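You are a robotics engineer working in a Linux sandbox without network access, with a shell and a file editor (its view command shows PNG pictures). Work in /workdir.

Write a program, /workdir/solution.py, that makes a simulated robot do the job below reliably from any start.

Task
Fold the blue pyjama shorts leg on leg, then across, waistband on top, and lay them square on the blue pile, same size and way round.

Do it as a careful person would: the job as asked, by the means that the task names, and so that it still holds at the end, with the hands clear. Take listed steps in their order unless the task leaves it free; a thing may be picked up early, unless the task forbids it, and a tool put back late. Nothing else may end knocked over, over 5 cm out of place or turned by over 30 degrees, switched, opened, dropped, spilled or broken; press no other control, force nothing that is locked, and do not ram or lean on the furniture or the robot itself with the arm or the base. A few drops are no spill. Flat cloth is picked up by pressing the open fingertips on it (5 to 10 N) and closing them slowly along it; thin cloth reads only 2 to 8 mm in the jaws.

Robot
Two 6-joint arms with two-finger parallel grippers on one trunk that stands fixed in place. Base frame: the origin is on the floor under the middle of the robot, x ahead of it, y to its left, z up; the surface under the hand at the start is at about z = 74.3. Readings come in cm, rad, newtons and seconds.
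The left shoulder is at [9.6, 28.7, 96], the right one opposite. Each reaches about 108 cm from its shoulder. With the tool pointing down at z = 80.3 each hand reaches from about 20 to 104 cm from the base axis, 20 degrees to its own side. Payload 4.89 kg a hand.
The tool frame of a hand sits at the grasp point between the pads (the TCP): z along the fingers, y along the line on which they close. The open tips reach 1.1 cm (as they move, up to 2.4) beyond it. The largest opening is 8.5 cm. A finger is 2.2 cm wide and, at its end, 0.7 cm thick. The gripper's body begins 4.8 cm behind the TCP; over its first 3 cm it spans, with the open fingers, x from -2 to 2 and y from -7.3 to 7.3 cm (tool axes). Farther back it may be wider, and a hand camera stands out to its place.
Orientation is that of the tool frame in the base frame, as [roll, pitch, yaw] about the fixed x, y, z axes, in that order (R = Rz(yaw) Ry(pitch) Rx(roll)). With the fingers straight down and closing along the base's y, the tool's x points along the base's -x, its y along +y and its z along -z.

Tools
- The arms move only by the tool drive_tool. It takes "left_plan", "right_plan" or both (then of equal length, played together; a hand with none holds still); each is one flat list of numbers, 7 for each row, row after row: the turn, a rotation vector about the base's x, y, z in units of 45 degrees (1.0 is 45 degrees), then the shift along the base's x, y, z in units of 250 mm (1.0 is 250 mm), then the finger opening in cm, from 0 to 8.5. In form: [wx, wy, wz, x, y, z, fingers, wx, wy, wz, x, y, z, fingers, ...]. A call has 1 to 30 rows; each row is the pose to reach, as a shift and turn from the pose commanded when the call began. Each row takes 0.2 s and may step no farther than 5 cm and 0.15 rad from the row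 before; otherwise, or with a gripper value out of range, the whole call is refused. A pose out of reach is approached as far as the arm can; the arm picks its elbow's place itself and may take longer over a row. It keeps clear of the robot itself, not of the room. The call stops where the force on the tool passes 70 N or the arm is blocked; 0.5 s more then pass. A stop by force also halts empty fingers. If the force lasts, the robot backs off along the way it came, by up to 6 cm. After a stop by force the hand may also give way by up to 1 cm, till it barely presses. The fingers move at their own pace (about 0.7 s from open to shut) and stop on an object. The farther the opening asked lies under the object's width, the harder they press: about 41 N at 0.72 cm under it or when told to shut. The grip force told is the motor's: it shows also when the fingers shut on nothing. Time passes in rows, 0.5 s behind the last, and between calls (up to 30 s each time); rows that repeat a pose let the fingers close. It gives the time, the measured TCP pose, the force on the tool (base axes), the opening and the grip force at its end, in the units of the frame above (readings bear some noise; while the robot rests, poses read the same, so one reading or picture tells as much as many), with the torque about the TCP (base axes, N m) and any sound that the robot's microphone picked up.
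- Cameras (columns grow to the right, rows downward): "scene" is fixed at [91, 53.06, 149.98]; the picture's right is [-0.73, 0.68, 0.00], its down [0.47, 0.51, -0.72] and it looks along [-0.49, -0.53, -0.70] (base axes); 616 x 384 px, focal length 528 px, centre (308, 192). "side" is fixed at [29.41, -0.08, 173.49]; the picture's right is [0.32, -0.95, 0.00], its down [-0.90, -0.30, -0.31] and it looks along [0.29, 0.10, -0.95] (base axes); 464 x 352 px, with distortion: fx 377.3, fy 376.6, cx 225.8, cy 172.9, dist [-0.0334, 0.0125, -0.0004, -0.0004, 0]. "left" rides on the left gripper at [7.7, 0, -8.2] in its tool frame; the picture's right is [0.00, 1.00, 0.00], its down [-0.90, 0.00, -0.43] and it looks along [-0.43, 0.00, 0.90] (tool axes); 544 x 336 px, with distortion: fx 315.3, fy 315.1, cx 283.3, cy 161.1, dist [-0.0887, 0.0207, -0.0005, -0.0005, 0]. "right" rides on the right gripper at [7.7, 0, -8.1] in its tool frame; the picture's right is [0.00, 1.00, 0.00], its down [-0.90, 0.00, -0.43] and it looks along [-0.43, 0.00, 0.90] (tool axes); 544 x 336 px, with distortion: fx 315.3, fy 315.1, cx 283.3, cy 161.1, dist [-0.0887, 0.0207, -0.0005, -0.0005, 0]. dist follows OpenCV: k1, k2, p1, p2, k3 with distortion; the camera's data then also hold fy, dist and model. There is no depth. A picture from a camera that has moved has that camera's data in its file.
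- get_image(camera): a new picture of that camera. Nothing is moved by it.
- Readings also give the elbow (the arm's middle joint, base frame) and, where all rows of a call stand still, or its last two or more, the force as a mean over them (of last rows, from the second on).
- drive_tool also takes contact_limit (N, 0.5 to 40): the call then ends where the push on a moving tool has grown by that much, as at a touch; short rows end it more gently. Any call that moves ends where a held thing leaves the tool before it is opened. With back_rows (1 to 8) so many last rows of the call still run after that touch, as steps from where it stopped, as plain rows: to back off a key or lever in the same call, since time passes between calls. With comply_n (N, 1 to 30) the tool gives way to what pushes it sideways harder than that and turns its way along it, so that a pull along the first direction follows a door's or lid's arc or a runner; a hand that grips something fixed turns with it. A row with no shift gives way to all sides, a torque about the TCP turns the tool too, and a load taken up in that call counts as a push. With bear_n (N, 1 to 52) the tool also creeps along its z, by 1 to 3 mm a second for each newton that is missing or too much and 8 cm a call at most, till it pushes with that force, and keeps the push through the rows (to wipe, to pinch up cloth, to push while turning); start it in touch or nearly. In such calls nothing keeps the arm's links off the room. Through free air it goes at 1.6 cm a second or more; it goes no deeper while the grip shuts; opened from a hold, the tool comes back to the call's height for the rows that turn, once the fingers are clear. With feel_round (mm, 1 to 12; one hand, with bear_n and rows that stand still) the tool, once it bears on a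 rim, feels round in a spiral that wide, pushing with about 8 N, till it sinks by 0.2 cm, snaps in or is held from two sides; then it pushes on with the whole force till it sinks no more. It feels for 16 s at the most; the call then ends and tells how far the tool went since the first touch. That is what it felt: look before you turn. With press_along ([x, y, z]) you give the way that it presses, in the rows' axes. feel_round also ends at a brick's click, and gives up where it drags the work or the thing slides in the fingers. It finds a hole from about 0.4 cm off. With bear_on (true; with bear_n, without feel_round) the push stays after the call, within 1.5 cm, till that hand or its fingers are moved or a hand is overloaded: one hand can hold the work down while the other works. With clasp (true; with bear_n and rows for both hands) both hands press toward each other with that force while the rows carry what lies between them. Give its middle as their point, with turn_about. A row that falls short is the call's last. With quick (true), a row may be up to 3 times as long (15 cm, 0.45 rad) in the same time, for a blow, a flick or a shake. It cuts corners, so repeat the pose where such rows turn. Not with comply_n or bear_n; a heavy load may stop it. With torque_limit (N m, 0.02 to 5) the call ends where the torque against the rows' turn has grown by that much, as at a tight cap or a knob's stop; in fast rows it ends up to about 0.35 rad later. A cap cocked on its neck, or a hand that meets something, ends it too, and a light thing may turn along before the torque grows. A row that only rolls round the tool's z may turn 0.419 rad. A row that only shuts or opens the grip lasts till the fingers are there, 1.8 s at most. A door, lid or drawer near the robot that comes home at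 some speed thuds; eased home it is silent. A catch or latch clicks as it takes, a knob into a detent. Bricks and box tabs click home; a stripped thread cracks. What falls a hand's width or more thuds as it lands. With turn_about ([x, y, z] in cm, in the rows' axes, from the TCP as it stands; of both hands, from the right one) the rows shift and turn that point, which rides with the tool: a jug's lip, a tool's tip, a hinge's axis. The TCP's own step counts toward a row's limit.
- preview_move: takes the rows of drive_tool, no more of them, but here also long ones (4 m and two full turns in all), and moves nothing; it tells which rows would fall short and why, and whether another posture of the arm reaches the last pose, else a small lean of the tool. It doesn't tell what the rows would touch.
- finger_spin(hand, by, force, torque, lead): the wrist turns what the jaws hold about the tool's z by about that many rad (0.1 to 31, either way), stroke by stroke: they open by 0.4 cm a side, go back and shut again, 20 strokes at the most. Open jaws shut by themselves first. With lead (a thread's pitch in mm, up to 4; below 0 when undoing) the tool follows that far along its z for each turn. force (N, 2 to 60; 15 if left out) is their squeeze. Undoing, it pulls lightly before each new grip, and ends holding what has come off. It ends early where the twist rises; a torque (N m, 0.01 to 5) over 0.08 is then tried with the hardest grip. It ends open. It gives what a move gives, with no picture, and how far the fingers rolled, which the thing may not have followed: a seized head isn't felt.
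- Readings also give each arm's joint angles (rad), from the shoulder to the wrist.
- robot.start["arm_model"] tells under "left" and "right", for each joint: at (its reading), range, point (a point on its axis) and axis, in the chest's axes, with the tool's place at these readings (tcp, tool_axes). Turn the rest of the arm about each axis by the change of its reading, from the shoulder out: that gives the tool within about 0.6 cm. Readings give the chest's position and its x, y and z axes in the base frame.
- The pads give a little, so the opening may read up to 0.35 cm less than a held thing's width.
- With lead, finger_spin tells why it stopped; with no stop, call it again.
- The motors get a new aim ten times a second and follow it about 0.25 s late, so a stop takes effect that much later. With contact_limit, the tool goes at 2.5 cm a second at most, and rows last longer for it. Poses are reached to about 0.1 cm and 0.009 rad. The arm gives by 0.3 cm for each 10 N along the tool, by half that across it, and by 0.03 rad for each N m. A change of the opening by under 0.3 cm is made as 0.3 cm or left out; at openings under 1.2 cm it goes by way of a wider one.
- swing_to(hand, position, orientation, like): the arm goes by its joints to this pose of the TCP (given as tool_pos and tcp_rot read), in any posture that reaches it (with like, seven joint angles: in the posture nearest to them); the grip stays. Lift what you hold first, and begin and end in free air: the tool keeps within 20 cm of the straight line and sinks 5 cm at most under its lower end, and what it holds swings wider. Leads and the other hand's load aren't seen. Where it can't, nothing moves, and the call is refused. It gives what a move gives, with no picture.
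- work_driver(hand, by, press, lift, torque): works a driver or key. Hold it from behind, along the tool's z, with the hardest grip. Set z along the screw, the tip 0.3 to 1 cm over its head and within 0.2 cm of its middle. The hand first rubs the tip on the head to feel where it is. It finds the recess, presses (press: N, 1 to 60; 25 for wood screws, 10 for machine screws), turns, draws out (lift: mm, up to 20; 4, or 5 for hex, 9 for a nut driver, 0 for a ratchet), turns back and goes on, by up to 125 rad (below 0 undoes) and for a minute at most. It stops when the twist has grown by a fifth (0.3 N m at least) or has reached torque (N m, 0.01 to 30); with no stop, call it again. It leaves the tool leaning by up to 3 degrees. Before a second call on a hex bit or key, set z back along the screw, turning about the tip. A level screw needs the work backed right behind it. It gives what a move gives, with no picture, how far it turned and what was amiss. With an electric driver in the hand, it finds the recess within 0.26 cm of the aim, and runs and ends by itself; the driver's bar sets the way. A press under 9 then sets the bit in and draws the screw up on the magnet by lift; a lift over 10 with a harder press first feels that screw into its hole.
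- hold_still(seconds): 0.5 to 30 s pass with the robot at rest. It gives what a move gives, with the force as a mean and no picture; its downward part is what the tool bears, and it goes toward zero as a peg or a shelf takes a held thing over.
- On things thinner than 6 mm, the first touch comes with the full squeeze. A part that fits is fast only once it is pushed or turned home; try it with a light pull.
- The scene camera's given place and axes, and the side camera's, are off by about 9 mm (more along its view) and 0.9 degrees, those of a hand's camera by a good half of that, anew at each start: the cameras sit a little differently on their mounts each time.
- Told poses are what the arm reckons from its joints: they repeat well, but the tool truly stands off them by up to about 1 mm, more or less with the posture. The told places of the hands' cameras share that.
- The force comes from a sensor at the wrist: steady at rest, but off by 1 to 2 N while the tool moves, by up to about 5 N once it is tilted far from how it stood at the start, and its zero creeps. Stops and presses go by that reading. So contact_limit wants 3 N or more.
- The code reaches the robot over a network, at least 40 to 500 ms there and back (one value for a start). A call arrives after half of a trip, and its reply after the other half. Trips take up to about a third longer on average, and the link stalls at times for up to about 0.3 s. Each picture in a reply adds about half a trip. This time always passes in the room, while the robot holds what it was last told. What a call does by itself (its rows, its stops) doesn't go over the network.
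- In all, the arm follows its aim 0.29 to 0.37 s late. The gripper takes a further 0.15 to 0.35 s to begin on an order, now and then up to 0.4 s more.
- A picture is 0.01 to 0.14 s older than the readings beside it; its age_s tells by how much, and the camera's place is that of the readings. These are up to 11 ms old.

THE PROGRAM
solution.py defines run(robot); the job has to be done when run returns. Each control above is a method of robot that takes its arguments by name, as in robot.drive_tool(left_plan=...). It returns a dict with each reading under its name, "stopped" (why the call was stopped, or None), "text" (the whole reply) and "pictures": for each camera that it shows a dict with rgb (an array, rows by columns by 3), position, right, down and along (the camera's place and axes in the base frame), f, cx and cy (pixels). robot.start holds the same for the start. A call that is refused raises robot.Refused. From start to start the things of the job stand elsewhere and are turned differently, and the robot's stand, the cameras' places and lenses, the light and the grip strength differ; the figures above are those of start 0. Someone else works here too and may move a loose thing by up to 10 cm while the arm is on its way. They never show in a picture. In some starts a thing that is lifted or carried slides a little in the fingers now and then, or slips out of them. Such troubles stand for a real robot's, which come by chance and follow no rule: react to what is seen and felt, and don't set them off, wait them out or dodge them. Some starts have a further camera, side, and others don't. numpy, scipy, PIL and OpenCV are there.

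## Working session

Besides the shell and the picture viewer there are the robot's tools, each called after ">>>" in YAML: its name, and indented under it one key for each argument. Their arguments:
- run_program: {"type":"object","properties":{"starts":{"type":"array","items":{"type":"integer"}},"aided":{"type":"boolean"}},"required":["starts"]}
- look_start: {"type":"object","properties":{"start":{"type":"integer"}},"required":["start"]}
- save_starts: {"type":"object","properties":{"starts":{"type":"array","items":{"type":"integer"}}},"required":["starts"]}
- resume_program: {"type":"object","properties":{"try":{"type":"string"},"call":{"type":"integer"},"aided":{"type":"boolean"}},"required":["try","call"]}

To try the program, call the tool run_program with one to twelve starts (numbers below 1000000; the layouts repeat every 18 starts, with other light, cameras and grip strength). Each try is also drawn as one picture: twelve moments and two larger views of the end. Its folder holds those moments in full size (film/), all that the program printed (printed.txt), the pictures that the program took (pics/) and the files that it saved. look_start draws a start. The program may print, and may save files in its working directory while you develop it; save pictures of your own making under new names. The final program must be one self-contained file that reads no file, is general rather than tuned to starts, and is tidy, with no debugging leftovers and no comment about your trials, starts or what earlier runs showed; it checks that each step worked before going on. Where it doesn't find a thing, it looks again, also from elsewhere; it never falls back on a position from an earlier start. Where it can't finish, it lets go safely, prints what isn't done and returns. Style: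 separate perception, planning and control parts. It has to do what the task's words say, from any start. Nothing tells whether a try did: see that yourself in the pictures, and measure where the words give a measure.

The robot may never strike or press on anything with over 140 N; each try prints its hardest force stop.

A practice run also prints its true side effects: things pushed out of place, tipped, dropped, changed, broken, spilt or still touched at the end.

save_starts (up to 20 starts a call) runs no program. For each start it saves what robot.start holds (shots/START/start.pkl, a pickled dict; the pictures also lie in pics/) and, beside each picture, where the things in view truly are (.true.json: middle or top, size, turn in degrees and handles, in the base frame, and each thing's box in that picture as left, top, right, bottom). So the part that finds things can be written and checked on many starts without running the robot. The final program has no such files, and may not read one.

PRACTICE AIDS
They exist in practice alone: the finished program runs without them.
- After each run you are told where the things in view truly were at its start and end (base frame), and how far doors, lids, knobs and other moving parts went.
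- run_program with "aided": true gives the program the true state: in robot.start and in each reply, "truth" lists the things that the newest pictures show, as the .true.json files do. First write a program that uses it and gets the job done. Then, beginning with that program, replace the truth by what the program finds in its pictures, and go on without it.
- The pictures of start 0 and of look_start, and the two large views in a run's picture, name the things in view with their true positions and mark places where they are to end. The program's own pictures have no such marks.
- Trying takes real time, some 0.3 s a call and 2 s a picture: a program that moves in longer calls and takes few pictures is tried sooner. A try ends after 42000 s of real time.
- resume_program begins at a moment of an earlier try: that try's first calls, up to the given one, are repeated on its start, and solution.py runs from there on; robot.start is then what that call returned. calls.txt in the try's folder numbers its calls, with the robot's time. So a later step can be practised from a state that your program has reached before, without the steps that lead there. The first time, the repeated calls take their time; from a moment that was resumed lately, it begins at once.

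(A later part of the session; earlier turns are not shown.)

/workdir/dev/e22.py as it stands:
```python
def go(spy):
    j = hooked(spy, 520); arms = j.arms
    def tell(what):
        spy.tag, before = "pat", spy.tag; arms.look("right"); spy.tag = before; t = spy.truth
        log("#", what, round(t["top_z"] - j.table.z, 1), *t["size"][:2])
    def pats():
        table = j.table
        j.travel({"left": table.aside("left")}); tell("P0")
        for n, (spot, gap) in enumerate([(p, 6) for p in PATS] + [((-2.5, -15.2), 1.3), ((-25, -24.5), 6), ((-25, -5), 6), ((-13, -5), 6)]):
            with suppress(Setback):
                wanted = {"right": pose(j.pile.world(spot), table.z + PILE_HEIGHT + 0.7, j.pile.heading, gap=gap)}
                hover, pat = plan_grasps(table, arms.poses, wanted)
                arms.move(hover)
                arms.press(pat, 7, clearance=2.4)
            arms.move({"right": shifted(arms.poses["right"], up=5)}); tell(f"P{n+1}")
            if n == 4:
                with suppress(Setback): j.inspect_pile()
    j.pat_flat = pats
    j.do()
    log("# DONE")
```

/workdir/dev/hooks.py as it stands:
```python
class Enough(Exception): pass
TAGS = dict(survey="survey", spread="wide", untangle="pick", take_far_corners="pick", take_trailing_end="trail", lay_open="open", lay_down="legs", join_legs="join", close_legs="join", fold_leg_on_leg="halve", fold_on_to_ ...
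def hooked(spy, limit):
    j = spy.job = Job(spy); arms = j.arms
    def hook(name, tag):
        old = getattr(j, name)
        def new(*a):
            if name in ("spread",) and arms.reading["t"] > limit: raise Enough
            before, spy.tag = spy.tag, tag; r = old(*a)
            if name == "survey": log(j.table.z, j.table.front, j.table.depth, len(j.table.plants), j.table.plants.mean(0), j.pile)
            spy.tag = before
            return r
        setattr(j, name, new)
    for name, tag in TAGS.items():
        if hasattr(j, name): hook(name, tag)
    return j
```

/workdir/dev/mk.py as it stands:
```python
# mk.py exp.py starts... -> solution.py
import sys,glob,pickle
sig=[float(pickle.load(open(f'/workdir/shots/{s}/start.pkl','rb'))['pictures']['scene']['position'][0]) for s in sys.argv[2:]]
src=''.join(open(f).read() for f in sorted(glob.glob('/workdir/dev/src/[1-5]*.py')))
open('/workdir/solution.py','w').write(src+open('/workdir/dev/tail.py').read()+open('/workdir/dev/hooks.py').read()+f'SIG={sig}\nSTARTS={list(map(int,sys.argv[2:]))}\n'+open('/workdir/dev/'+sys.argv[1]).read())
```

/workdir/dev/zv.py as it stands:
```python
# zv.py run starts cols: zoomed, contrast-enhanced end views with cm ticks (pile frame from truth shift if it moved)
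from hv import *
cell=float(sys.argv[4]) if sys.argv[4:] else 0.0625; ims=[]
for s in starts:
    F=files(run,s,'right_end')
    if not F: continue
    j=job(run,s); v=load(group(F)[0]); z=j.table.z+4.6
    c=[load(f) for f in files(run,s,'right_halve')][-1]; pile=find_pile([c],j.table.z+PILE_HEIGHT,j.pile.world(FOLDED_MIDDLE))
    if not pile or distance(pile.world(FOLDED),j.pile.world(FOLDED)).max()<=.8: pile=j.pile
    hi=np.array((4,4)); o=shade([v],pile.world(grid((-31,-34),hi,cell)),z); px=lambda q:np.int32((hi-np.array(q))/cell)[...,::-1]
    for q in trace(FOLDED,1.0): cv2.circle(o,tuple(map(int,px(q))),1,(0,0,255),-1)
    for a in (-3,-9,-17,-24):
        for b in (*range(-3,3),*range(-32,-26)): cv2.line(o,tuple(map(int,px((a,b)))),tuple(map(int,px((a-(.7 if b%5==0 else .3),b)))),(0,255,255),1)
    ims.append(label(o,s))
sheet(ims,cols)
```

```bash
cd /workdir/dev; cat src/5*.py
```

```text
# ======================================================================================
# The job
# ======================================================================================

ROUGH_TABLE_Z = 74.3
ATTEMPTS = 14
PATIENCE = 2400     # seconds after which no further attempt is begun


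class Job:
    def __init__(self, robot):
        self.arms = Arms(robot)
        self.table = None
        self.near = None        # front middle of the free room
        self.pile = None
        self.seen_at = None     # where the shorts were seen last
        self.layings = 0        # how often they were laid out since they last hung from one hand

    def do(self):
        try:
            self.survey(54)
        except Setback as setback:
            print(f"Looking again, because {setback}.")
            self.survey(42)
        for attempt in range(1, ATTEMPTS + 1):
            try:
                if attempt > 1:
                    self.let_go()
                    self.check_pile()
                shorts = self.spread(self.find_shorts())
                waist, hem = self.close_legs(shorts)
                shorts, long_fold = self.fold_leg_on_leg(waist, hem)
                self.fold_on_to_pile(shorts, long_fold)
                self.pat_flat()
                self.inspect_pile()
                return
            except Setback as setback:
                log("# !!", setback, "|")
                if attempt == ATTEMPTS or self.arms.reading["t"] > PATIENCE:
                    raise
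                print(f"Beginning again, because {setback}.")

    # ---- moving about

    def go(self, *moves, step=4.5):
        self.arms.move(*self.table.choose(self.arms.poses, [moves]), step=step)

    def travel(self, move):
        self.arms.move(*self.table.route(self.arms.poses, move))

    # ---- looking

    def survey(self, apart):
        """Find the table, the pile and the shorts, and calibrate the hand cameras."""
        arms, z, views = self.arms, ROUGH_TABLE_Z, []
        for move in plan_overview(z, apart):
            arms.move(move)
            views += [arms.look(hand) for hand in HANDS]
        patches = find_patches(views[2:], z + 2, (70, 0), (55, 85))[:2]
        if len(patches) < 2:
            raise Setback("the shorts and the pile are not both in view")
        pile, heap = sorted(patches, key=lambda patch: fit_outline(FOLDED, patch)[1])
        front, depth = find_table_edges(views[2:], z, (pile.middle + heap.middle) / 2)
        front.origin = front.world((0, front.local(pile.edge)[:, 1].max()))
        self.table = table = Table(z, front, depth, find_plants(views, z, front, depth))
        self.near, self.seen_at = place_workspace(table), heap.middle

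        bare = 14, front.local(heap.edge)[:, 1].max() + 16
        self.go({"left": table.at("left", *bare, 9, -45, 5)})
        table.z = arms.press({"left": table.at("left", *bare, 0, -45, 5)}, 5, clearance=3)["left"]
        self.go({"left": table.at("left", *bare, 20, -60, OPEN)})

        groups = {hand: [] for hand in HANDS}
        for moves in plan_calibration({"left": heap.middle, "right": pile.middle}, table.z):
            views = []
            for move in moves:
                self.go(move)
                views += [arms.look(hand) for hand in HANDS]
            for hand in HANDS:
                groups[hand].append([view for view in views if view.hand == hand])
        for hand in HANDS:
            arms.mount[hand] = estimate_mount(groups[hand], table.z + PILE_HEIGHT)
        self.pile = find_pile(groups["right"][0], table.z + PILE_HEIGHT, pile.middle)
        if not self.pile:
            raise Setback("the pile's outline is not clear")

    def look_down(self, hand, xy, height):
        table = self.table
        move = {hand: table.above(hand, Frame(xy, table.front.heading), height)}
        if OTHER[hand] not in self.arms.holding:
            move[OTHER[hand]] = table.aside(OTHER[hand])
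        self.travel(move)
        return self.arms.look(hand)

    def cloth_beside_pile(self, views, xy, radius):
        pile = self.pile.world(FOLDED + 2.5 * unit(FOLDED - FOLDED_MIDDLE))
        return find_patches(views, self.table.z + 0.5, xy, (radius, radius), without=pile)

    def see(self, hand, xy, height, whole=True):
        """The shorts, as one hand sees them from above a place, and from beside it if parts are hidden."""
        views = []
        for shift in ((0, 0), (14, 0), (-6, 12), (-6, -12)):
            views.append(self.look_down(hand, xy + shift, height))
            patches = self.cloth_beside_pile(views, xy, 60)
            if patches and (patches[0].whole or not whole):
                break
        if not patches:
            raise NotInView("the shorts are not in view")
        self.seen_at = patches[0].middle
        return patches[0]

    def check_pile(self):
        """See whether the pile is still where it was."""
        middle = self.pile.world(FOLDED_MIDDLE)
        pile = find_pile([self.look_down("right", middle, 50)], self.table.z + PILE_HEIGHT, middle)
        log("# pile", pile and distance(pile.world(FOLDED), self.pile.world(FOLDED)).max().round(1))
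        if pile and distance(pile.world(FOLDED), self.pile.world(FOLDED)).max() > 0.8:
            self.pile = pile

    def inspect_pile(self):
        middle = self.pile.world(FOLDED_MIDDLE)
        views = [self.look_down("right", middle + shift, 50) for shift in ((-3, 0), (10, 0))]
        patches = find_patches(views, self.table.z + PILE_HEIGHT + 1.3, middle, (40, 40))
        if not patches or not lies_square(patches[0], self.pile):
            raise Setback("the shorts do not lie square on the pile")

    # ---- taking hold and letting go

    def take(self, corners, band_heading=None):
        """Pinch corners that lie on the table, after a second look from close by."""
        table, arms = self.table, self.arms
        for deeper in (0, 0.8, 1.8):
            arms.move(plan_corner_grasps(table, arms.poses, corners, deeper, band_heading)[0])
            for hand, corner in corners.items():
                patches = self.cloth_beside_pile([arms.look(hand)], corner.tip, 20)
                if patches:
                    corners[hand] = patches[0].corner_again(corner)
            log("take", corners)
            hover, grasps = plan_corner_grasps(table, arms.poses, corners, deeper, band_heading)
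            arms.move(hover)
            corners = {hand: corners[hand] for hand in arms.pinch(grasps)}
            if not corners:
                return
        raise Setback("a corner would not be pinched")

    def take_line(self, grasps, force):
        """Pinch all layers at both ends of a line to fold along; a hand that misses tries farther in."""
        middle = np.mean([p[XY] for p in grasps.values()], axis=0)
        for inward in (0, 1.5, 3):
            missed = self.arms.pinch({hand: shifted(p, inward * unit(middle - p[XY]))
                                      for hand, p in grasps.items() if hand not in self.arms.holding}, force)
            if not missed:
                return
            self.arms.move({hand: shifted(self.arms.poses[hand], up=3, gap=OPEN) for hand in missed})
        raise Setback("the cloth would not be pinched where it is to fold")

    def let_go(self):
        """Lay whatever is still held out in the free room, and get both hands clear."""
        table, arms = self.table, self.arms
        keeper = next((hand for hand in sorted(arms.holding) if arms.thickness(hand) > EMPTY), None)
        arms.holding &= {keeper}
        idle = [hand for hand in HANDS if hand != keeper]
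        arms.move({hand: shifted(arms.poses[hand], up=1, gap=max(4, arms.gap[hand])) for hand in idle})
        raised = {hand: shifted(p, up=max(0, table.z + 25 - p[Z])) for hand, p in arms.poses.items()}
        with suppress(Setback):
            self.travel({hand: at_ease(hand, drawn_in(hand, p, FULL_STRETCH - 1.5)) for hand, p in raised.items()})
        move = {hand: table.aside(hand) for hand in idle}
        if not keeper:
            self.travel(move)
            return
        a, b = table.front.local(self.near.origin)
        self.travel({**move, keeper: table.at(keeper, a + 12, b - 8, 56, 0)})
        self.go({keeper: table.at(keeper, a + 10, b - 6, 38, 0)}, {keeper: table.at(keeper, a + 34, b - 6, 9, 0)})
        self.drop(keeper)
        self.seen_at = self.near.world((20, -6))

    def give_up(self):
        with suppress(Setback):
            self.let_go()
        self.arms.holding.clear()
        with suppress(Setback):
            self.arms.move({hand: shifted(p, gap=OPEN) for hand, p in self.arms.poses.items()})

    def drop(self, hand):
        """Let go of what a hand holds, close above the table."""
        here = self.arms.poses[hand]
        self.go({hand: within_reach(hand, pose(here[XY], self.table.z + 7, here[YAW]))})
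        self.arms.release({hand: here[YAW] + 180})

    # ---- spreading the shorts

    def find_shorts(self):
        """The shorts on the table; if they lie on the pile, they are taken off it first."""
        with suppress(NotInView):
            shorts = self.see("left", self.seen_at, 55)
            if shorts.area > 200:
                return shorts
        self.go({"left": self.table.aside("left")})
        self.take_top("right", self.pile.world([(-8, -10), (-15, -15), (-21, -8)]), PILE_HEIGHT)
        self.let_go()
        self.check_pile()
        return self.see("left", self.seen_at, 55)

    def spread(self, shorts):
        """Lay the shorts out until the waistband shows, then hang them from it and lay them flat."""
        table, heading = self.table, self.near.heading
        far_end = place_laying(table, self.pile)
        for _ in range(6):
            self.layings += 1
            waist = shorts.area > 800 and find_waist_corners(shorts, heading)
            wide = np.ptp(self.near.local(shorts.edge)[:, 1]) > LENGTH
            log("# pick", round(shorts.area), f"W{distance(*(c.tip for c in waist.values())):.1f}" if waist else "w" if wide else "h")
            if self.layings > 4 or not (waist or wide):
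                shorts = self.lay_down(far_end, LAY_TOWARD, self.untangle(shorts) - 2)
            elif (waist and distance(waist["left"].tip, waist["right"].tip) > WAIST_WIDTH - 1.5
                  and not overreach(waist["right"].tip, LEANT_REACH)):
                span = self.take_waistband(waist)
                shorts = self.lay_down(place_waistband(table, self.pile), LAY_AWAY, span)
                if span > WAIST_SPAN - 2.5 and find_legs(shorts, heading):
                    return shorts
            else:
                self.take((find_hem_corners if waist else find_wide_corners)(shorts, heading))
                shorts = self.lay_down(far_end, LAY_TOWARD, self.hang_taut(like=self.arms.poses) - 2)
        raise Setback("the shorts would not lie flat")

    def untangle(self, shorts):
        """Get a hold on two corners that lie far apart; returns how far."""
        self.layings = 0
        if shorts.area < 620:       # a heap
            self.take_top("left", find_pinch_spots(shorts, self.table.front, (4, 6)), 0)
            return self.take_far_corners(SHORT_TRAIL)
        if 1000 < shorts.area < 1400:       # if they lie double, this takes the upper leg alone
            self.take_top("left", find_pinch_spots(shorts, self.table.front, (0, -9)), 0)
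        else:
            self.take({"left": shorts.sharp_corner(self.near.heading + 20)})
        return self.take_far_corners(LONG_TRAIL)

    def take_top(self, hand, spots, level):
        """Pinch the uppermost cloth at the first of these spots that gives a hold."""
        table, arms = self.table, self.arms
        for spot in spots:
            hover, grasp = plan_grasps(table, arms.poses, {hand: pose(spot, table.z + level, self.near.heading, gap=4)})
            arms.move(hover, {hand: shifted(hover[hand], up=-2, gap=4)})
            if not arms.pinch(grasp, clearance=4.5, force=4):
                return
        raise Setback("the shorts would not be pinched")

    def take_trailing_end(self, trail):
        """Hang the shorts from the left hand, draw them on to the table, and take their end with the right."""
        table = self.table
        a, b = table.front.local(self.near.world((12, -8)))
        first, *moves = ({"left": table.at("left", a, b + left, height, yaw)} for left, height, yaw in trail)
        self.travel({**first, "right": table.at("right", a, -24, 25, 0, OPEN)})
        self.go(*moves, step=3.5)
        shorts = self.see("right", table.front.world((a, b)), 38, whole=False)
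        self.take({"right": shorts.sharp_corner(table.front.heading - 73)})

    def take_lowest_corner(self, span):
        """Draw the shorts on to the table with both hands, and move the left to the corner that hung lowest."""
        table, near = self.table, self.near
        self.go(plan_line(table, near, span, 48), plan_line(table, near.moved(27), span, 20), step=4)
        self.drop("left")
        shorts = self.see("left", near.world((10, 0)), 44, whole=False)
        self.take({"left": shorts.sharp_corner(near.heading + 180, near.world((6, 14)), 26)})

    def hang_taut(self, like=None):
        """Lift the shorts between the hands; returns how far apart these are when the cloth is taut."""
        arms = self.arms
        spans = np.clip(arms.span - 1, 22, 54), HEM_TO_HEM
        options = ([plan_line(self.table, self.near, span, 48, like=poses) for span in spans] for poses in (like, None))
        arms.move(self.table.choose(arms.poses, options)[0])
        arms.tighten(HEM_TO_HEM + 4, 1)
        log("span", arms.span)
        return min(arms.span + 0.5, HEM_TO_HEM + 1)

    def take_far_corners(self, trail):
        """Change from corner to corner until the hands hold two that lie far apart; returns how far."""
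        self.take_trailing_end(trail)
        for changing in (*HANDS, *HANDS, None):
            taut = self.hang_taut()
            if taut > HEM_TO_HEM - 8:
                return taut
            if changing == "left":
                self.take_lowest_corner(taut - 0.5)
            elif changing == "right":
                self.go(plan_line(self.table, self.near, min(taut - 1, 34), 58))
                self.arms.release({"right": self.near.heading - 90}, gap=OPEN, path=LIFT_OFF)
                self.take_trailing_end(LONG_TRAIL)
        raise Setback("the shorts would not spread")

    def take_waistband(self, corners):
        """Pinch both ends of the waistband and draw it straight; returns how far apart the hands are."""
        arms = self.arms
        self.take(corners, band_heading=bearing(corners["left"].tip - corners["right"].tip) - 90)
        arms.move({hand: shifted(p, -0.7 * SIDE[hand] * self.near.axes[1], up=2) for hand, p in arms.poses.items()})
        arms.tighten(WAIST_SPAN + 5, 0.3)
        log("span", arms.span)
        return arms.span

    def lay_down(self, far_end, path, span):
        """Draw what hangs between the hands on to the table, and look at it."""
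        table, arms = self.table, self.arms
        arms.move(*plan_laying(table, arms.poses, far_end, min(span, WIDEST_SPAN), path), step=3.5)
        arms.release({hand: far_end.heading + 90 * SIDE[hand] for hand in HANDS})
        return self.see("left", far_end.world((-35, 0)), 62)

    def close_legs(self, shorts):
        """Slide the hems until they lie close and level; returns the ends of the centre line."""
        table, arms = self.table, self.arms
        for _ in range(3):
            legs = find_legs(shorts, self.near.heading)
            if not legs:
                break
            waist, tips = legs
            joint = place_joint(waist, tips)
            middle = Frame((tips["left"] + tips["right"]) / 2, joint.heading)
            step, gap = joint.axes @ (tips["left"] - tips["right"])
            log("# tips", step.round(1), gap.round(1), table.front.local(middle.origin).round())
            if abs(step) < 1.7 and abs(gap - HEM_GAP) < 1.4:
                return waist.moved(-4), middle.moved(3.5 + abs(step) / 2)
            hover, down, shifts = plan_sliding(table, arms.poses, tips, joint)
            arms.move(hover)
            arms.press(down, 4, clearance=2)
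            arms.move({hand: shifted(p, shifts[hand]) for hand, p in arms.poses.items()}, step=1)
            arms.release({hand: joint.heading + 90 * SIDE[hand] for hand in HANDS}, gap=1.5, path=LIFT_OFF)
            shorts = self.see("left", joint.world((12, 0)), 62)
        raise Setback("the legs do not lie side by side")

    # ---- folding

    def fold_leg_on_leg(self, waist, hem):
        """Lift the shorts by their centre line, so that leg hangs against leg, and lay them over."""
        table, arms = self.table, self.arms
        approach, grasps, (end, lean) = plan_centre_grasps(table, arms.poses, waist, hem)
        log("# halving", list(grasps)[0], round(end.heading - table.front.heading), lean)
        arms.move(*approach)
        self.take_line(grasps, 10)
        arms.move(*plan_halving(table, grasps, LENGTH - 11, end, lean)[:2], step=3.5)
        arms.tighten(LENGTH - 4, 1)
        log("span", arms.span)
        moves = plan_halving(table, grasps, arms.span, end, lean)
        arms.move(moves[2], step=3.5)
        arms.move(*moves[3:], step=3.5)
        arms.release(dict.fromkeys(HANDS, end.heading + 90), gap=3)
        self.check_pile()
        shorts = self.see("left", end.world((-10, -8)), 54)
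        long_fold = find_long_fold(shorts, end.heading)
        if not long_fold:
            raise Setback("leg does not lie neatly on leg")
        return shorts, long_fold

    def fold_on_to_pile(self, shorts, long_fold):
        """Lift the shorts by the line of the cross fold, and lay them on the pile, waistband on top."""
        table, arms = self.table, self.arms
        fold = place_cross_fold(shorts, long_fold)
        hover, grasps = plan_cross_grasps(table, arms.poses, shorts, fold)
        arms.move(hover)
        self.take_line(grasps, 14)
        carry, lay = plan_stacking(table, arms.poses, fold, self.pile)
        arms.move(*carry, step=3.5)
        log("# ahead", self.pile.local(arms.poses["left"][XY]).round(1))
        arms.move(*lay, step=3)
        arms.release(dict.fromkeys(HANDS, self.pile.heading + 180), gap=2.5)

    def pat_flat(self):
        table, arms = self.table, self.arms
        self.travel({"left": table.aside("left")})
        for spot in self.pile.world(PATS):
            with suppress(Setback):
                wanted = {"right": pose(spot, table.z + PILE_HEIGHT + 0.7, self.pile.heading, gap=6)}
                hover, pat = plan_grasps(table, arms.poses, wanted)
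                arms.move(hover)
                arms.press(pat, 7, clearance=2.4)
            arms.move({"right": shifted(arms.poses["right"], up=5)})
```

```bash
cd /workdir/dev; python - <<'E'
s=open('e22.py').read()
s=s.replace(''', *t["size"][:2])''',''')''')
open('e22.py','w').write(s)
E
python mk.py e22.py; python -c "
import ast;ast.parse(open('/workdir/solution.py').read())"; mkdir -p src_045; cp src/* src_045/; cat lg.py; ls /workdir/runs | tail -3
```

```text
# lg.py run [starts] : compact digest of each log
import sys,glob,re
for d in sorted(glob.glob(f'/workdir/runs/{sys.argv[1]}_*'),key=lambda d:int(d.split('start')[1].split('_')[0])):
    s=d.split('start')[1]
    if sys.argv[2:] and s not in sys.argv[2:]: continue
    out=[]; L=open(d+'/log.txt').read().split('\n'); t=0
    for l in L:
        if m:=re.match(r'\d+ t=(\d+)',l): t=m.group(1)
        if l.startswith('variant'): out.append('v'+l.split()[1])
        elif re.search(r'pinch n=1 ',l): out.append(l.split()[0]+':'+','.join(h+w+'/'+g for h,w,g in re.findall(r'\| (\w) .*? w([-\d.]+) g(\d+)',l)))
        elif l.startswith(('span','seam')): out.append('%s%.0f'%(l[:4],float(l.split()[1])))
        elif l.startswith('laid'): out.append('wd%.0f'%float(l.split()[2]))
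        elif l.startswith('#'): out.append(l)
        elif re.match(r'  File.*, in (?!run|go|choose)',l): out.append('<'+l.split()[-1])
        elif 'Setback:' in l or 'Error' in l: out.append(l.split(':',1)[-1][:40])
    print(s,f't={t}',*out)
044_start1097
044_start1114
044_start1115
```

>>> run_program:
  starts: [2032,2050,2033,2051,2020,2038,2028,2024,2030,2021,2025,2027]
  aided: true

```text
start 2032: the program ran to its end; ended at 440 s after 209 calls; force stops 0; side effects: none; picture: runs/045_start2032/film.png
truly, at the start (base frame, cm): blue pyjama shorts middle [60.5, 29.5, 76.2], its own corners (two of the hem, then the upper outer ends) [[63.9, 36.9, 73.7], [63.2, 19.3, 73.7], [60.1, 30.7, 75.7], [63.2, 31.4, 76.4]], the middle of its top edge [65.2, 36.3, 76.0], 21% lying open; folded pyjama shorts middle [70.8, -6.1, 76.0], turned -104.0 degrees; folded pyjama shorts middle [69.5, -4.9, 74.3], turned -106.0 degrees
truly, at the end (base frame, cm): blue pyjama shorts middle [69.6, -4.0, 77.8], its own corners (two of the hem, then the upper outer ends) [[72.7, -20.0, 77.7], [70.6, -17.6, 76.9], [82.6, -12.1, 78.1], [84.8, -10.5, 77.0]], the middle of its top edge [86.1, 2.3, 78.3], 30% lying open; folded pyjama shorts middle [70.8, -6.1, 76.0], turned -104.0 degrees; folded pyjama shorts middle [69.5, -4.9, 74.3], turned -106.0 degrees

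start 2050: the program ran to its end; ended at 401 s after 220 calls; force stops 0; side effects: none; picture: runs/045_start2050/film.png
truly, at the start (base frame, cm): blue pyjama shorts middle [60.5, 29.5, 76.2], its own corners (two of the hem, then the upper outer ends) [[63.9, 36.9, 73.7], [63.2, 19.3, 73.7], [60.1, 30.7, 75.7], [63.2, 31.4, 76.4]], the middle of its top edge [65.2, 36.3, 76.0], 21% lying open; folded pyjama shorts middle [70.8, -6.1, 76.0], turned -104.0 degrees; folded pyjama shorts middle [69.5, -4.9, 74.3], turned -106.0 degrees
truly, at the end (base frame, cm): blue pyjama shorts middle [69.5, -3.3, 77.7], its own corners (two of the hem, then the upper outer ends) [[73.9, -18.8, 79.7], [72.7, -19.9, 77.0], [82.0, -12.4, 77.8], [83.8, -9.6, 77.0]], the middle of its top edge [86.2, 3.5, 77.7], 30% lying open; folded pyjama shorts middle [70.5, -6.0, 76.0], turned -104.0 degrees; folded pyjama shorts middle [69.5, -4.9, 74.3], turned -106.0 degrees

start 2033: the program ran to its end; ended at 406 s after 236 calls; force stops 0; side effects: none; picture: runs/045_start2033/film.png
truly, at the start (base frame, cm): blue pyjama shorts middle [74.1, 1.3, 76.8], its own corners (two of the hem, then the upper outer ends) [[78.1, 8.3, 74.3], [75.7, -9.2, 74.3], [73.8, 2.4, 76.2], [76.9, 2.8, 76.9]], the middle of its top edge [79.3, 7.6, 76.6], 21% lying open; folded pyjama shorts middle [80.2, -40.3, 76.6], turned -98.0 degrees; folded pyjama shorts middle [78.2, -39.8, 74.9], turned -101.0 degrees
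truly, at the end (base frame, cm): blue pyjama shorts middle [78.6, -37.3, 78.3], its own corners (two of the hem, then the upper outer ends) [[87.3, -51.1, 78.4], [84.0, -53.2, 78.5], [92.0, -45.2, 78.8], [91.7, -42.8, 77.5]], the middle of its top edge [94.3, -27.4, 77.8], 30% lying open; folded pyjama shorts middle [80.2, -40.3, 76.6], turned -98.0 degrees; folded pyjama shorts middle [78.2, -39.8, 74.9], turned -101.0 degrees

start 2051: the program ran to its end; ended at 657 s after 308 calls; force stops 0; side effects: none; picture: runs/045_start2051/film.png
truly, at the start (base frame, cm): blue pyjama shorts middle [74.1, 1.3, 76.8], its own corners (two of the hem, then the upper outer ends) [[78.1, 8.3, 74.3], [75.7, -9.2, 74.3], [73.8, 2.4, 76.2], [76.9, 2.8, 76.9]], the middle of its top edge [79.3, 7.6, 76.6], 21% lying open; folded pyjama shorts middle [80.2, -40.3, 76.6], turned -98.0 degrees
truly, at the end (base frame, cm): blue pyjama shorts middle [77.5, -38.8, 78.4], its own corners (two of the hem, then the upper outer ends) [[81.9, -55.6, 79.2], [81.7, -51.0, 77.5], [90.7, -44.4, 79.0], [88.9, -41.2, 79.7]], the middle of its top edge [93.7, -27.7, 77.9], 30% lying open; folded pyjama shorts middle [80.2, -40.3, 76.6], turned -98.0 degrees; folded pyjama shorts middle [78.2, -39.8, 74.9], turned -101.0 degrees
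Beginning again, because there is no cloth in the left hand.

start 2020: the program ran to its end; ended at 378 s after 220 calls; force stops 0; side effects: none; picture: runs/045_start2020/film.png
truly, at the start (base frame, cm): blue pyjama shorts middle [72.8, 13.1, 76.6], its own corners (two of the hem, then the upper outer ends) [[75.2, 20.8, 74.1], [76.9, 3.3, 74.1], [72.3, 14.1, 76.1], [75.2, 15.3, 76.8]], the middle of its top edge [76.5, 20.5, 76.4], 21% lying open; folded pyjama shorts middle [81.9, -30.1, 76.4], turned -74.0 degrees; folded pyjama shorts middle [79.8, -29.6, 74.8], turned -77.0 degrees
truly, at the end (base frame, cm): blue pyjama shorts middle [79.9, -28.1, 78.2], its own corners (two of the hem, then the upper outer ends) [[92.1, -41.1, 78.3], [83.1, -42.2, 77.3], [95.8, -27.6, 78.8], [95.9, -25.2, 77.2]], the middle of its top edge [89.7, -10.4, 79.2], 31% lying open; folded pyjama shorts middle [81.9, -30.1, 76.4], turned -74.0 degrees; folded pyjama shorts middle [79.8, -29.6, 74.8], turned -77.0 degrees

start 2038: the program ran to its end; ended at 561 s after 285 calls; force stops 0; side effects: none; picture: runs/045_start2038/film.png
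truly, at the start (base frame, cm): blue pyjama shorts middle [72.8, 13.1, 76.6], its own corners (two of the hem, then the upper outer ends) [[75.2, 20.8, 74.1], [76.9, 3.3, 74.1], [72.3, 14.1, 76.1], [75.2, 15.3, 76.8]], the middle of its top edge [76.5, 20.5, 76.4], 21% lying open; folded pyjama shorts middle [81.9, -30.1, 76.4], turned -74.0 degrees; folded pyjama shorts middle [79.8, -29.6, 74.8], turned -77.0 degrees
truly, at the end (base frame, cm): blue pyjama shorts middle [84.3, 15.6, 74.9], its own corners (two of the hem, then the upper outer ends) [[70.3, -7.0, 76.1], [63.4, -2.9, 74.8], [105.1, 18.6, 76.3], [108.0, 20.6, 74.9]], the middle of its top edge [103.6, 32.2, 75.3], 47% lying open; folded pyjama shorts middle [81.9, -30.1, 76.4], turned -74.0 degrees; folded pyjama shorts middle [79.8, -29.6, 74.8], turned -77.0 degrees
Beginning again, because there is no cloth in the right hand.
Beginning again, because the hands do not reach both ends of the centre line.
Beginning again, because leg does not lie neatly on leg.
Enough()

start 2028: the program ran to its end; ended at 571 s after 323 calls; force stops 0; side effects: none; picture: runs/045_start2028/film.png
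truly, at the start (base frame, cm): blue pyjama shorts middle [72.2, 4.9, 76.2], its own corners (two of the hem, then the upper outer ends) [[76.2, 11.9, 73.7], [73.9, -5.6, 73.7], [71.9, 6.0, 75.7], [75.0, 6.4, 76.4]], the middle of its top edge [77.4, 11.2, 76.0], 21% lying open; folded pyjama shorts middle [81.1, -31.4, 76.0], turned -84.0 degrees; folded pyjama shorts middle [79.2, -31.8, 74.4], turned -87.0 degrees
truly, at the end (base frame, cm): blue pyjama shorts middle [79.2, -29.1, 77.8], its own corners (two of the hem, then the upper outer ends) [[89.3, -41.2, 78.4], [85.5, -44.8, 77.0], [93.9, -32.5, 78.0], [93.6, -32.2, 76.9]], the middle of its top edge [92.3, -16.0, 77.1], 30% lying open; folded pyjama shorts middle [81.1, -31.4, 76.0], turned -84.0 degrees; folded pyjama shorts middle [79.2, -31.8, 74.4], turned -87.0 degrees
Beginning again, because there is no cloth in the left hand.

start 2024: the program ran to its end; ended at 425 s after 217 calls; force stops 0; side effects: none; picture: runs/045_start2024/film.png
truly, at the start (base frame, cm): blue pyjama shorts middle [60.2, 6.2, 76.7], its own corners (two of the hem, then the upper outer ends) [[61.1, 14.2, 74.2], [66.0, -2.7, 74.2], [59.5, 7.1, 76.2], [62.2, 8.8, 76.9]], the middle of its top edge [62.5, 14.1, 76.5], 21% lying open; folded pyjama shorts middle [76.3, -35.8, 76.5], turned -78.0 degrees; folded pyjama shorts middle [74.4, -36.0, 74.9], turned -80.0 degrees; snake plant middle [94.9, 63.4, 99.1], turned -72.0 degrees
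truly, at the end (base frame, cm): blue pyjama shorts middle [74.2, -34.4, 78.2], its own corners (two of the hem, then the upper outer ends) [[84.1, -45.6, 78.6], [85.0, -49.2, 78.6], [88.6, -37.3, 79.3], [88.8, -34.8, 77.5]], the middle of its top edge [85.9, -19.3, 78.7], 31% lying open; folded pyjama shorts middle [76.2, -35.8, 76.5], turned -78.0 degrees; folded pyjama shorts middle [74.3, -36.0, 74.9], turned -80.0 degrees

start 2030: the program ran to its end; ended at 439 s after 219 calls; force stops 0; side effects: none; picture: runs/045_start2030/film.png
truly, at the start (base frame, cm): blue pyjama shorts middle [53.2, 1.9, 76.6], its own corners (two of the hem, then the upper outer ends) [[55.8, 9.6, 74.1], [57.0, -8.0, 74.2], [52.7, 3.0, 76.1], [55.7, 4.0, 76.8]], the middle of its top edge [57.1, 9.2, 76.5], 21% lying open; folded pyjama shorts middle [63.7, -37.6, 76.4], turned -60.0 degrees; folded pyjama shorts middle [61.0, -37.2, 74.8], turned -63.0 degrees
truly, at the end (base frame, cm): blue pyjama shorts middle [61.3, -36.5, 78.2], its own corners (two of the hem, then the upper outer ends) [[74.8, -44.6, 77.5], [74.6, -47.9, 78.1], [75.7, -32.5, 79.0], [76.5, -32.3, 77.5]], the middle of its top edge [67.1, -17.9, 77.4], 32% lying open; folded pyjama shorts middle [63.7, -37.6, 76.4], turned -60.0 degrees; folded pyjama shorts middle [61.0, -37.2, 74.8], turned -63.0 degrees

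start 2021: the program ran to its end; ended at 411 s after 212 calls; force stops 0; side effects: none; picture: runs/045_start2021/film.png
truly, at the start (base frame, cm): blue pyjama shorts middle [60.3, 9.8, 76.0], its own corners (two of the hem, then the upper outer ends) [[63.8, 17.1, 73.5], [62.8, -0.5, 73.5], [60.0, 10.9, 75.5], [63.0, 11.6, 76.2]], the middle of its top edge [65.1, 16.5, 75.8], 21% lying open; folded pyjama shorts middle [67.3, -33.5, 75.8], turned -79.0 degrees; folded pyjama shorts middle [65.3, -33.0, 74.1], turned -82.0 degrees
truly, at the end (base frame, cm): blue pyjama shorts middle [65.5, -31.4, 77.5], its own corners (two of the hem, then the upper outer ends) [[76.5, -41.8, 77.0], [75.9, -45.3, 77.2], [80.9, -35.0, 78.6], [80.3, -33.3, 76.8]], the middle of its top edge [78.2, -16.6, 77.8], 30% lying open; folded pyjama shorts middle [66.5, -33.7, 75.8], turned -80.0 degrees; folded pyjama shorts middle [65.3, -33.0, 74.1], turned -82.0 degrees

start 2025: the program ran to its end; ended at 363 s after 219 calls; force stops 0; side effects: none; picture: runs/045_start2025/film.png
truly, at the start (base frame, cm): blue pyjama shorts middle [56.2, 5.1, 75.7], its own corners (two of the hem, then the upper outer ends) [[58.8, 12.7, 73.2], [60.0, -4.9, 73.2], [55.7, 6.1, 75.2], [58.7, 7.1, 75.9]], the middle of its top edge [60.1, 12.3, 75.5], 21% lying open; folded pyjama shorts middle [71.1, -30.6, 75.5], turned -79.0 degrees; folded pyjama shorts middle [69.3, -30.8, 73.8], turned -81.0 degrees; snake plant middle [93.9, 62.4, 98.1], turned -73.0 degrees
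truly, at the end (base frame, cm): blue pyjama shorts middle [69.3, -29.1, 77.2], its own corners (two of the hem, then the upper outer ends) [[80.4, -42.1, 77.3], [78.3, -44.7, 76.6], [84.3, -30.7, 78.3], [84.7, -31.3, 76.6]], the middle of its top edge [81.5, -14.1, 76.4], 31% lying open; folded pyjama shorts middle [71.1, -30.6, 75.5], turned -79.0 degrees; folded pyjama shorts middle [69.3, -30.8, 73.8], turned -81.0 degrees

start 2027: the program ran to its end; ended at 500 s after 233 calls; force stops 0; side effects: none; picture: runs/045_start2027/film.png
truly, at the start (base frame, cm): blue pyjama shorts middle [63.8, 4.4, 76.3], its own corners (two of the hem, then the upper outer ends) [[67.4, 11.7, 73.8], [66.2, -5.9, 73.8], [63.4, 5.6, 75.7], [66.5, 6.2, 76.4]], the middle of its top edge [68.6, 11.1, 76.1], 21% lying open; folded pyjama shorts middle [73.5, -29.9, 76.1], turned -89.0 degrees; folded pyjama shorts middle [71.6, -30.2, 74.4], turned -91.0 degrees
truly, at the end (base frame, cm): blue pyjama shorts middle [71.8, -28.4, 77.8], its own corners (two of the hem, then the upper outer ends) [[78.9, -43.8, 78.9], [78.8, -43.1, 77.0], [85.5, -34.0, 77.8], [87.2, -30.3, 77.0]], the middle of its top edge [86.0, -15.6, 78.2], 31% lying open; folded pyjama shorts middle [73.5, -29.9, 76.1], turned -89.0 degrees; folded pyjama shorts middle [71.6, -30.2, 74.4], turned -91.0 degrees
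```

```bash
cd /workdir/dev; python lg.py 045 | sed -E 's/[0-9]+:[lr][0-9.\/,lr-]+ //g'; python zv.py 045 2032,2050,2033,2051,2020,2028,2024,2030,2021,2025,2027 4
```

```text
2020 t=378 # pick 516 h span43 span64 # pick 1819 W35.4 span28 # legs 1857 -44 7.7 # legs 1857 -44 7.7 # tips 0.4 9.3 [ 4. 31.] # legs 1860 -44 2.4 # tips -0.6 3.1 [ 5. 31.] # halving left 35 0 span38 # pile 0.4 # halved 1181 46.1 # 0.1 18.7 29.2 0.04 # ahead [ 3.9 -3.2] # P0 7.3 # P1 7.3 # P2 7.3 # P3 7.4 # P4 6.6 # P5 6.6 # beyond [ 0.8  1.8  0.5 -0.7] # P6 6.6 # P7 6.6 # P8 6.6 # P9 6.6 # beyond [ 0.9  1.7  0.5 -0.8] # DONE
2021 t=411 # pick 523 h span42 span62 # pick 1859 W36.3 span29 # legs 1868 -46 8.6 # legs 1868 -46 8.6 # tips -0.6 11.7 [ 3. 32.] # legs 1942 -46 2.2 # tips -0.2 3.4 [ 4. 32.] # halving left 10 20 span40 # pile 0.4 # halved 1196 46.2 # -0.5 19.0 29.3 0.03 # ahead [ 4.  -3.2] # P0 6.7 # P1 6.7 # P2 6.5 # P3 6.0 # P4 6.0 # P5 6.0 # beyond [ 0.3 -0.   0.7 -0.5] # P6 6.0 # P7 6.0 # P8 6.0 # P9 6.0 # beyond [ 0.3 -0.   0.7 -0.6] # DONE
2024 t=425 # pick 521 h span41 span62 # pick 1893 W36.1 span30 # legs 2084 -46 7.8 # legs 2084 -46 7.8 # tips 1.0 10.0 [ 3. 33.] # legs 2135 -46 2.6 # tips -0.0 3.9 [ 4. 33.] # halving left -1 0 span39 # pile 0.5 # halved 1220 46.6 # -0.5 19.3 29.6 0.05 # ahead [ 3.9 -3. ] # P0 6.2 # P1 6.2 # P2 6.2 # P3 6.0 # P4 5.9 # P5 5.7 # beyond [-0.7 -0.2  1.   0.7] # P6 5.7 # P7 5.7 # P8 5.7 # P9 5.7 # beyond [-0.7 -0.2  0.9  0.7] # DONE
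2025 t=363 # pick 510 h span44 span63 # pick 1871 W35.8 span29 # legs 1922 -45 8.8 # legs 1922 -45 8.8 # tips -1.0 10.6 [ 3. 33.] # legs 1973 -46 2.8 # tips 0.5 3.0 [ 4. 32.] # halving left -2 20 span40 # pile 0.4 # halved 1173 45.3 # -0.2 19.3 29.1 0.06 # ahead [ 3.9 -2.9] # P0 6.3 # P1 6.3 # P2 6.3 # P3 6.0 # P4 6.0 # P5 6.0 # beyond [-0.2  0.1  0.7  0.5] # P6 6.0 # P7 6.0 # P8 6.0 # P9 6.0 # beyond [-0.2  0.1  0.7  0.3] # DONE
2027 t=499 # pick 518 h span43 span64 # pick 1804 W36.8 span29 # legs 1734 -45 9.8 # legs 1734 -45 9.8 # tips -1.0 11.1 [ 5. 30.] # legs 1772 -46 3.4 # tips 0.8 4.8 [ 5. 29.] # legs 1773 -46 3.0 # tips 0.7 4.0 [ 5. 29.] # halving left 16 0 span39 # pile 0.5 # halved 1185 46.9 # -0.6 19.8 28.3 0.09 # ahead [ 3.9 -3.3] # P0 6.4 # P1 6.4 # P2 6.4 # P3 6.1 # P4 6.0 # P5 5.9 # beyond [-0.   0.3  0.6  0.4] # P6 5.9 # P7 5.9 # P8 5.9 # P9 5.9 # beyond [-0.   0.2  0.6  0.2] # DONE
2028 t=570 # pick 517 h span44 span62 # pick 1749 W36.1 span30 # !! there is no cloth in the left hand | # pile 0.6 # pick 568 h span39 span63 # pick 1600 W31.7 span57 # pick 1217 W34.9 span30 # legs 2042 -45 6.2 # legs 2042 -45 6.2 # tips -0.4 7.9 [ 4. 33.] # legs 2079 -45 2.8 # tips 0.1 3.4 [ 4. 33.] # halving left 0 40 span40 # pile 0.6 # halved 1184 45.7 # -0.3 18.4 30.3 0.06 # ahead [ 3.9 -2.7] # P0 6.6 # P1 6.6 # P2 6.4 # P3 6.4 # P4 6.3 # P5 6.3 # beyond [-0.4  0.1  0.7 -0.7] # P6 6.1 # P7 6.1 # P8 6.1 # P9 6.1 # beyond [-0.5  0.2  0.8 -0.6] # DONE
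2030 t=438 # pick 512 h span43 span64 # pick 1972 W35.5 span30 # legs 2062 -45 6.6 # legs 2062 -45 6.6 # tips 1.9 9.6 [ 7. 33.] # legs 2107 -46 2.6 # tips -0.2 3.2 [ 7. 34.] # halving left -2 0 span39 # pile 0.5 # halved 1191 46.5 # -0.7 18.6 29.1 0.12 # ahead [ 4.  -3.1] # P0 6.7 # P1 6.7 # P2 6.7 # P3 6.2 # P4 6.2 # P5 6.2 # beyond [0.3 0.7 0.6 0.1] # P6 6.2 # P7 6.2 # P8 6.2 # P9 6.2 # beyond [0.2 0.7 0.6 0.1] # DONE
2032 t=439 # pick 512 h span42 span64 # pick 1690 W35.8 span30 # legs 2046 -45 7.3 # legs 2046 -45 7.3 # tips 3.5 9.1 [ 3. 32.] # legs 2090 -47 1.8 # tips 1.6 2.8 [ 2. 28.] # halving left 0 60 span36 # pile 0.4 # halved 1116 46.5 # -0.3 16.6 27.7 0.12 # ahead [ 3.9 -3.6] # P0 7.7 # P1 6.8 # P2 6.6 # P3 6.6 # P4 6.6 # P5 6.6 # beyond [ 1.1 -0.5  0.6 -0.5] # P6 6.6 # P7 6.6 # P8 6.6 # P9 6.3 # beyond [ 1.  -0.4  0.7 -0.6] # DONE
2033 t=405 # pick 520 h span45 span64 # pick 1995 W36.4 span30 # legs 1931 -46 7.2 # legs 1931 -46 7.2 # tips 0.2 9.3 [ 2. 35.] # legs 1938 -46 3.0 # tips -0.3 4.4 [ 3. 35.] # legs 1936 -46 2.6 # tips 0.0 4.0 [ 2. 35.] # halving left 26 0 span40 # pile 0.5 # halved 1196 45.5 # -0.2 19.3 29.0 0.05 # ahead [-3.7 -0. ] # P0 6.1 # P1 6.1 # P2 6.0 # P3 5.9 # P4 5.9 # P5 5.9 # beyond [-0.6  0.4  1.  -0.6] # P6 5.9 # P7 5.9 # P8 5.9 # P9 5.8 # beyond [-0.6  0.4  1.1 -0.6] # DONE
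2038 t=561 # pick 518 h span42 span63 # pick 1784 W34.8 # !! there is no cloth in the right hand | # pile 0.4 # pick 622 h span49 span58 # pick 1270 W34.6 span28 # legs 1854 -45 7.3 # legs 1854 -45 7.3 # tips 1.2 10.1 [ 6. 33.] # legs 1887 -46 3.0 # tips 1.4 4.3 [ 6. 32.] # !! the hands do not reach both ends of the centre line | # pile 0.4 # pick 1898 W33.8 span63 # pick 1740 W34.7 span28 # legs 2052 -45 7.5 # legs 2052 -45 7.5 # tips 2.0 12.3 [ 5. 30.] # legs 2071 -46 2.8 # tips 1.3 3.1 [ 6. 29.] # halving left 29 0 span38 # pile 0.4 # halved 1116 46.6 # -1.0 16.1 27.5 0.3 # !! leg does not lie neatly on leg | # pile 0.4 <do <new
2050 t=400 # pick 517 h span43 span61 # pick 1626 W36.1 span30 # legs 1996 -44 8.0 # legs 1996 -44 8.0 # tips 0.9 10.8 [ 5. 27.] # legs 2027 -44 2.2 # tips 0.5 3.4 [ 5. 25.] # halving left 11 60 span38 # pile 0.5 # halved 1177 44.3 # -0.3 18.9 28.8 0.04 # ahead [ 4. -3.] # P0 7.1 # P1 7.1 # P2 7.1 # P3 7.0 # P4 7.0 # P5 7.0 # beyond [-0.1  0.4  0.7 -0.5] # P6 7.0 # P7 7.0 # P8 7.0 # P9 7.0 # beyond [-0.2  0.4  0.7 -0.5] # DONE
2051 t=656 # pick 521 h span45 span63 # pick 1903 W36.4 span30 # !! there is no cloth in the left hand | # pile 0.4 # pick 562 h span33 span65 # pick 1869 W35.9 span29 # legs 1957 -44 7.9 # legs 1957 -44 7.9 # tips 1.7 11.4 [ 5. 31.] # legs 2011 -45 2.4 # tips 1.0 3.8 [ 5. 31.] # halving left 31 0 span38 # pile 0.5 # halved 1151 46.8 # 0.1 18.3 28.0 0.12 # ahead [-4.4 -0.5] # P0 8.0 # P1 7.9 # P2 7.3 # P3 7.3 # P4 7.3 # P5 7.3 # beyond [-0.6  0.1  1.3  0.3] # P6 6.7 # P7 6.7 # P8 6.7 # P9 6.7 # beyond [-0.6  0.2  1.3  0.3] # DONE
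```

View /workdir/dev/m.jpg

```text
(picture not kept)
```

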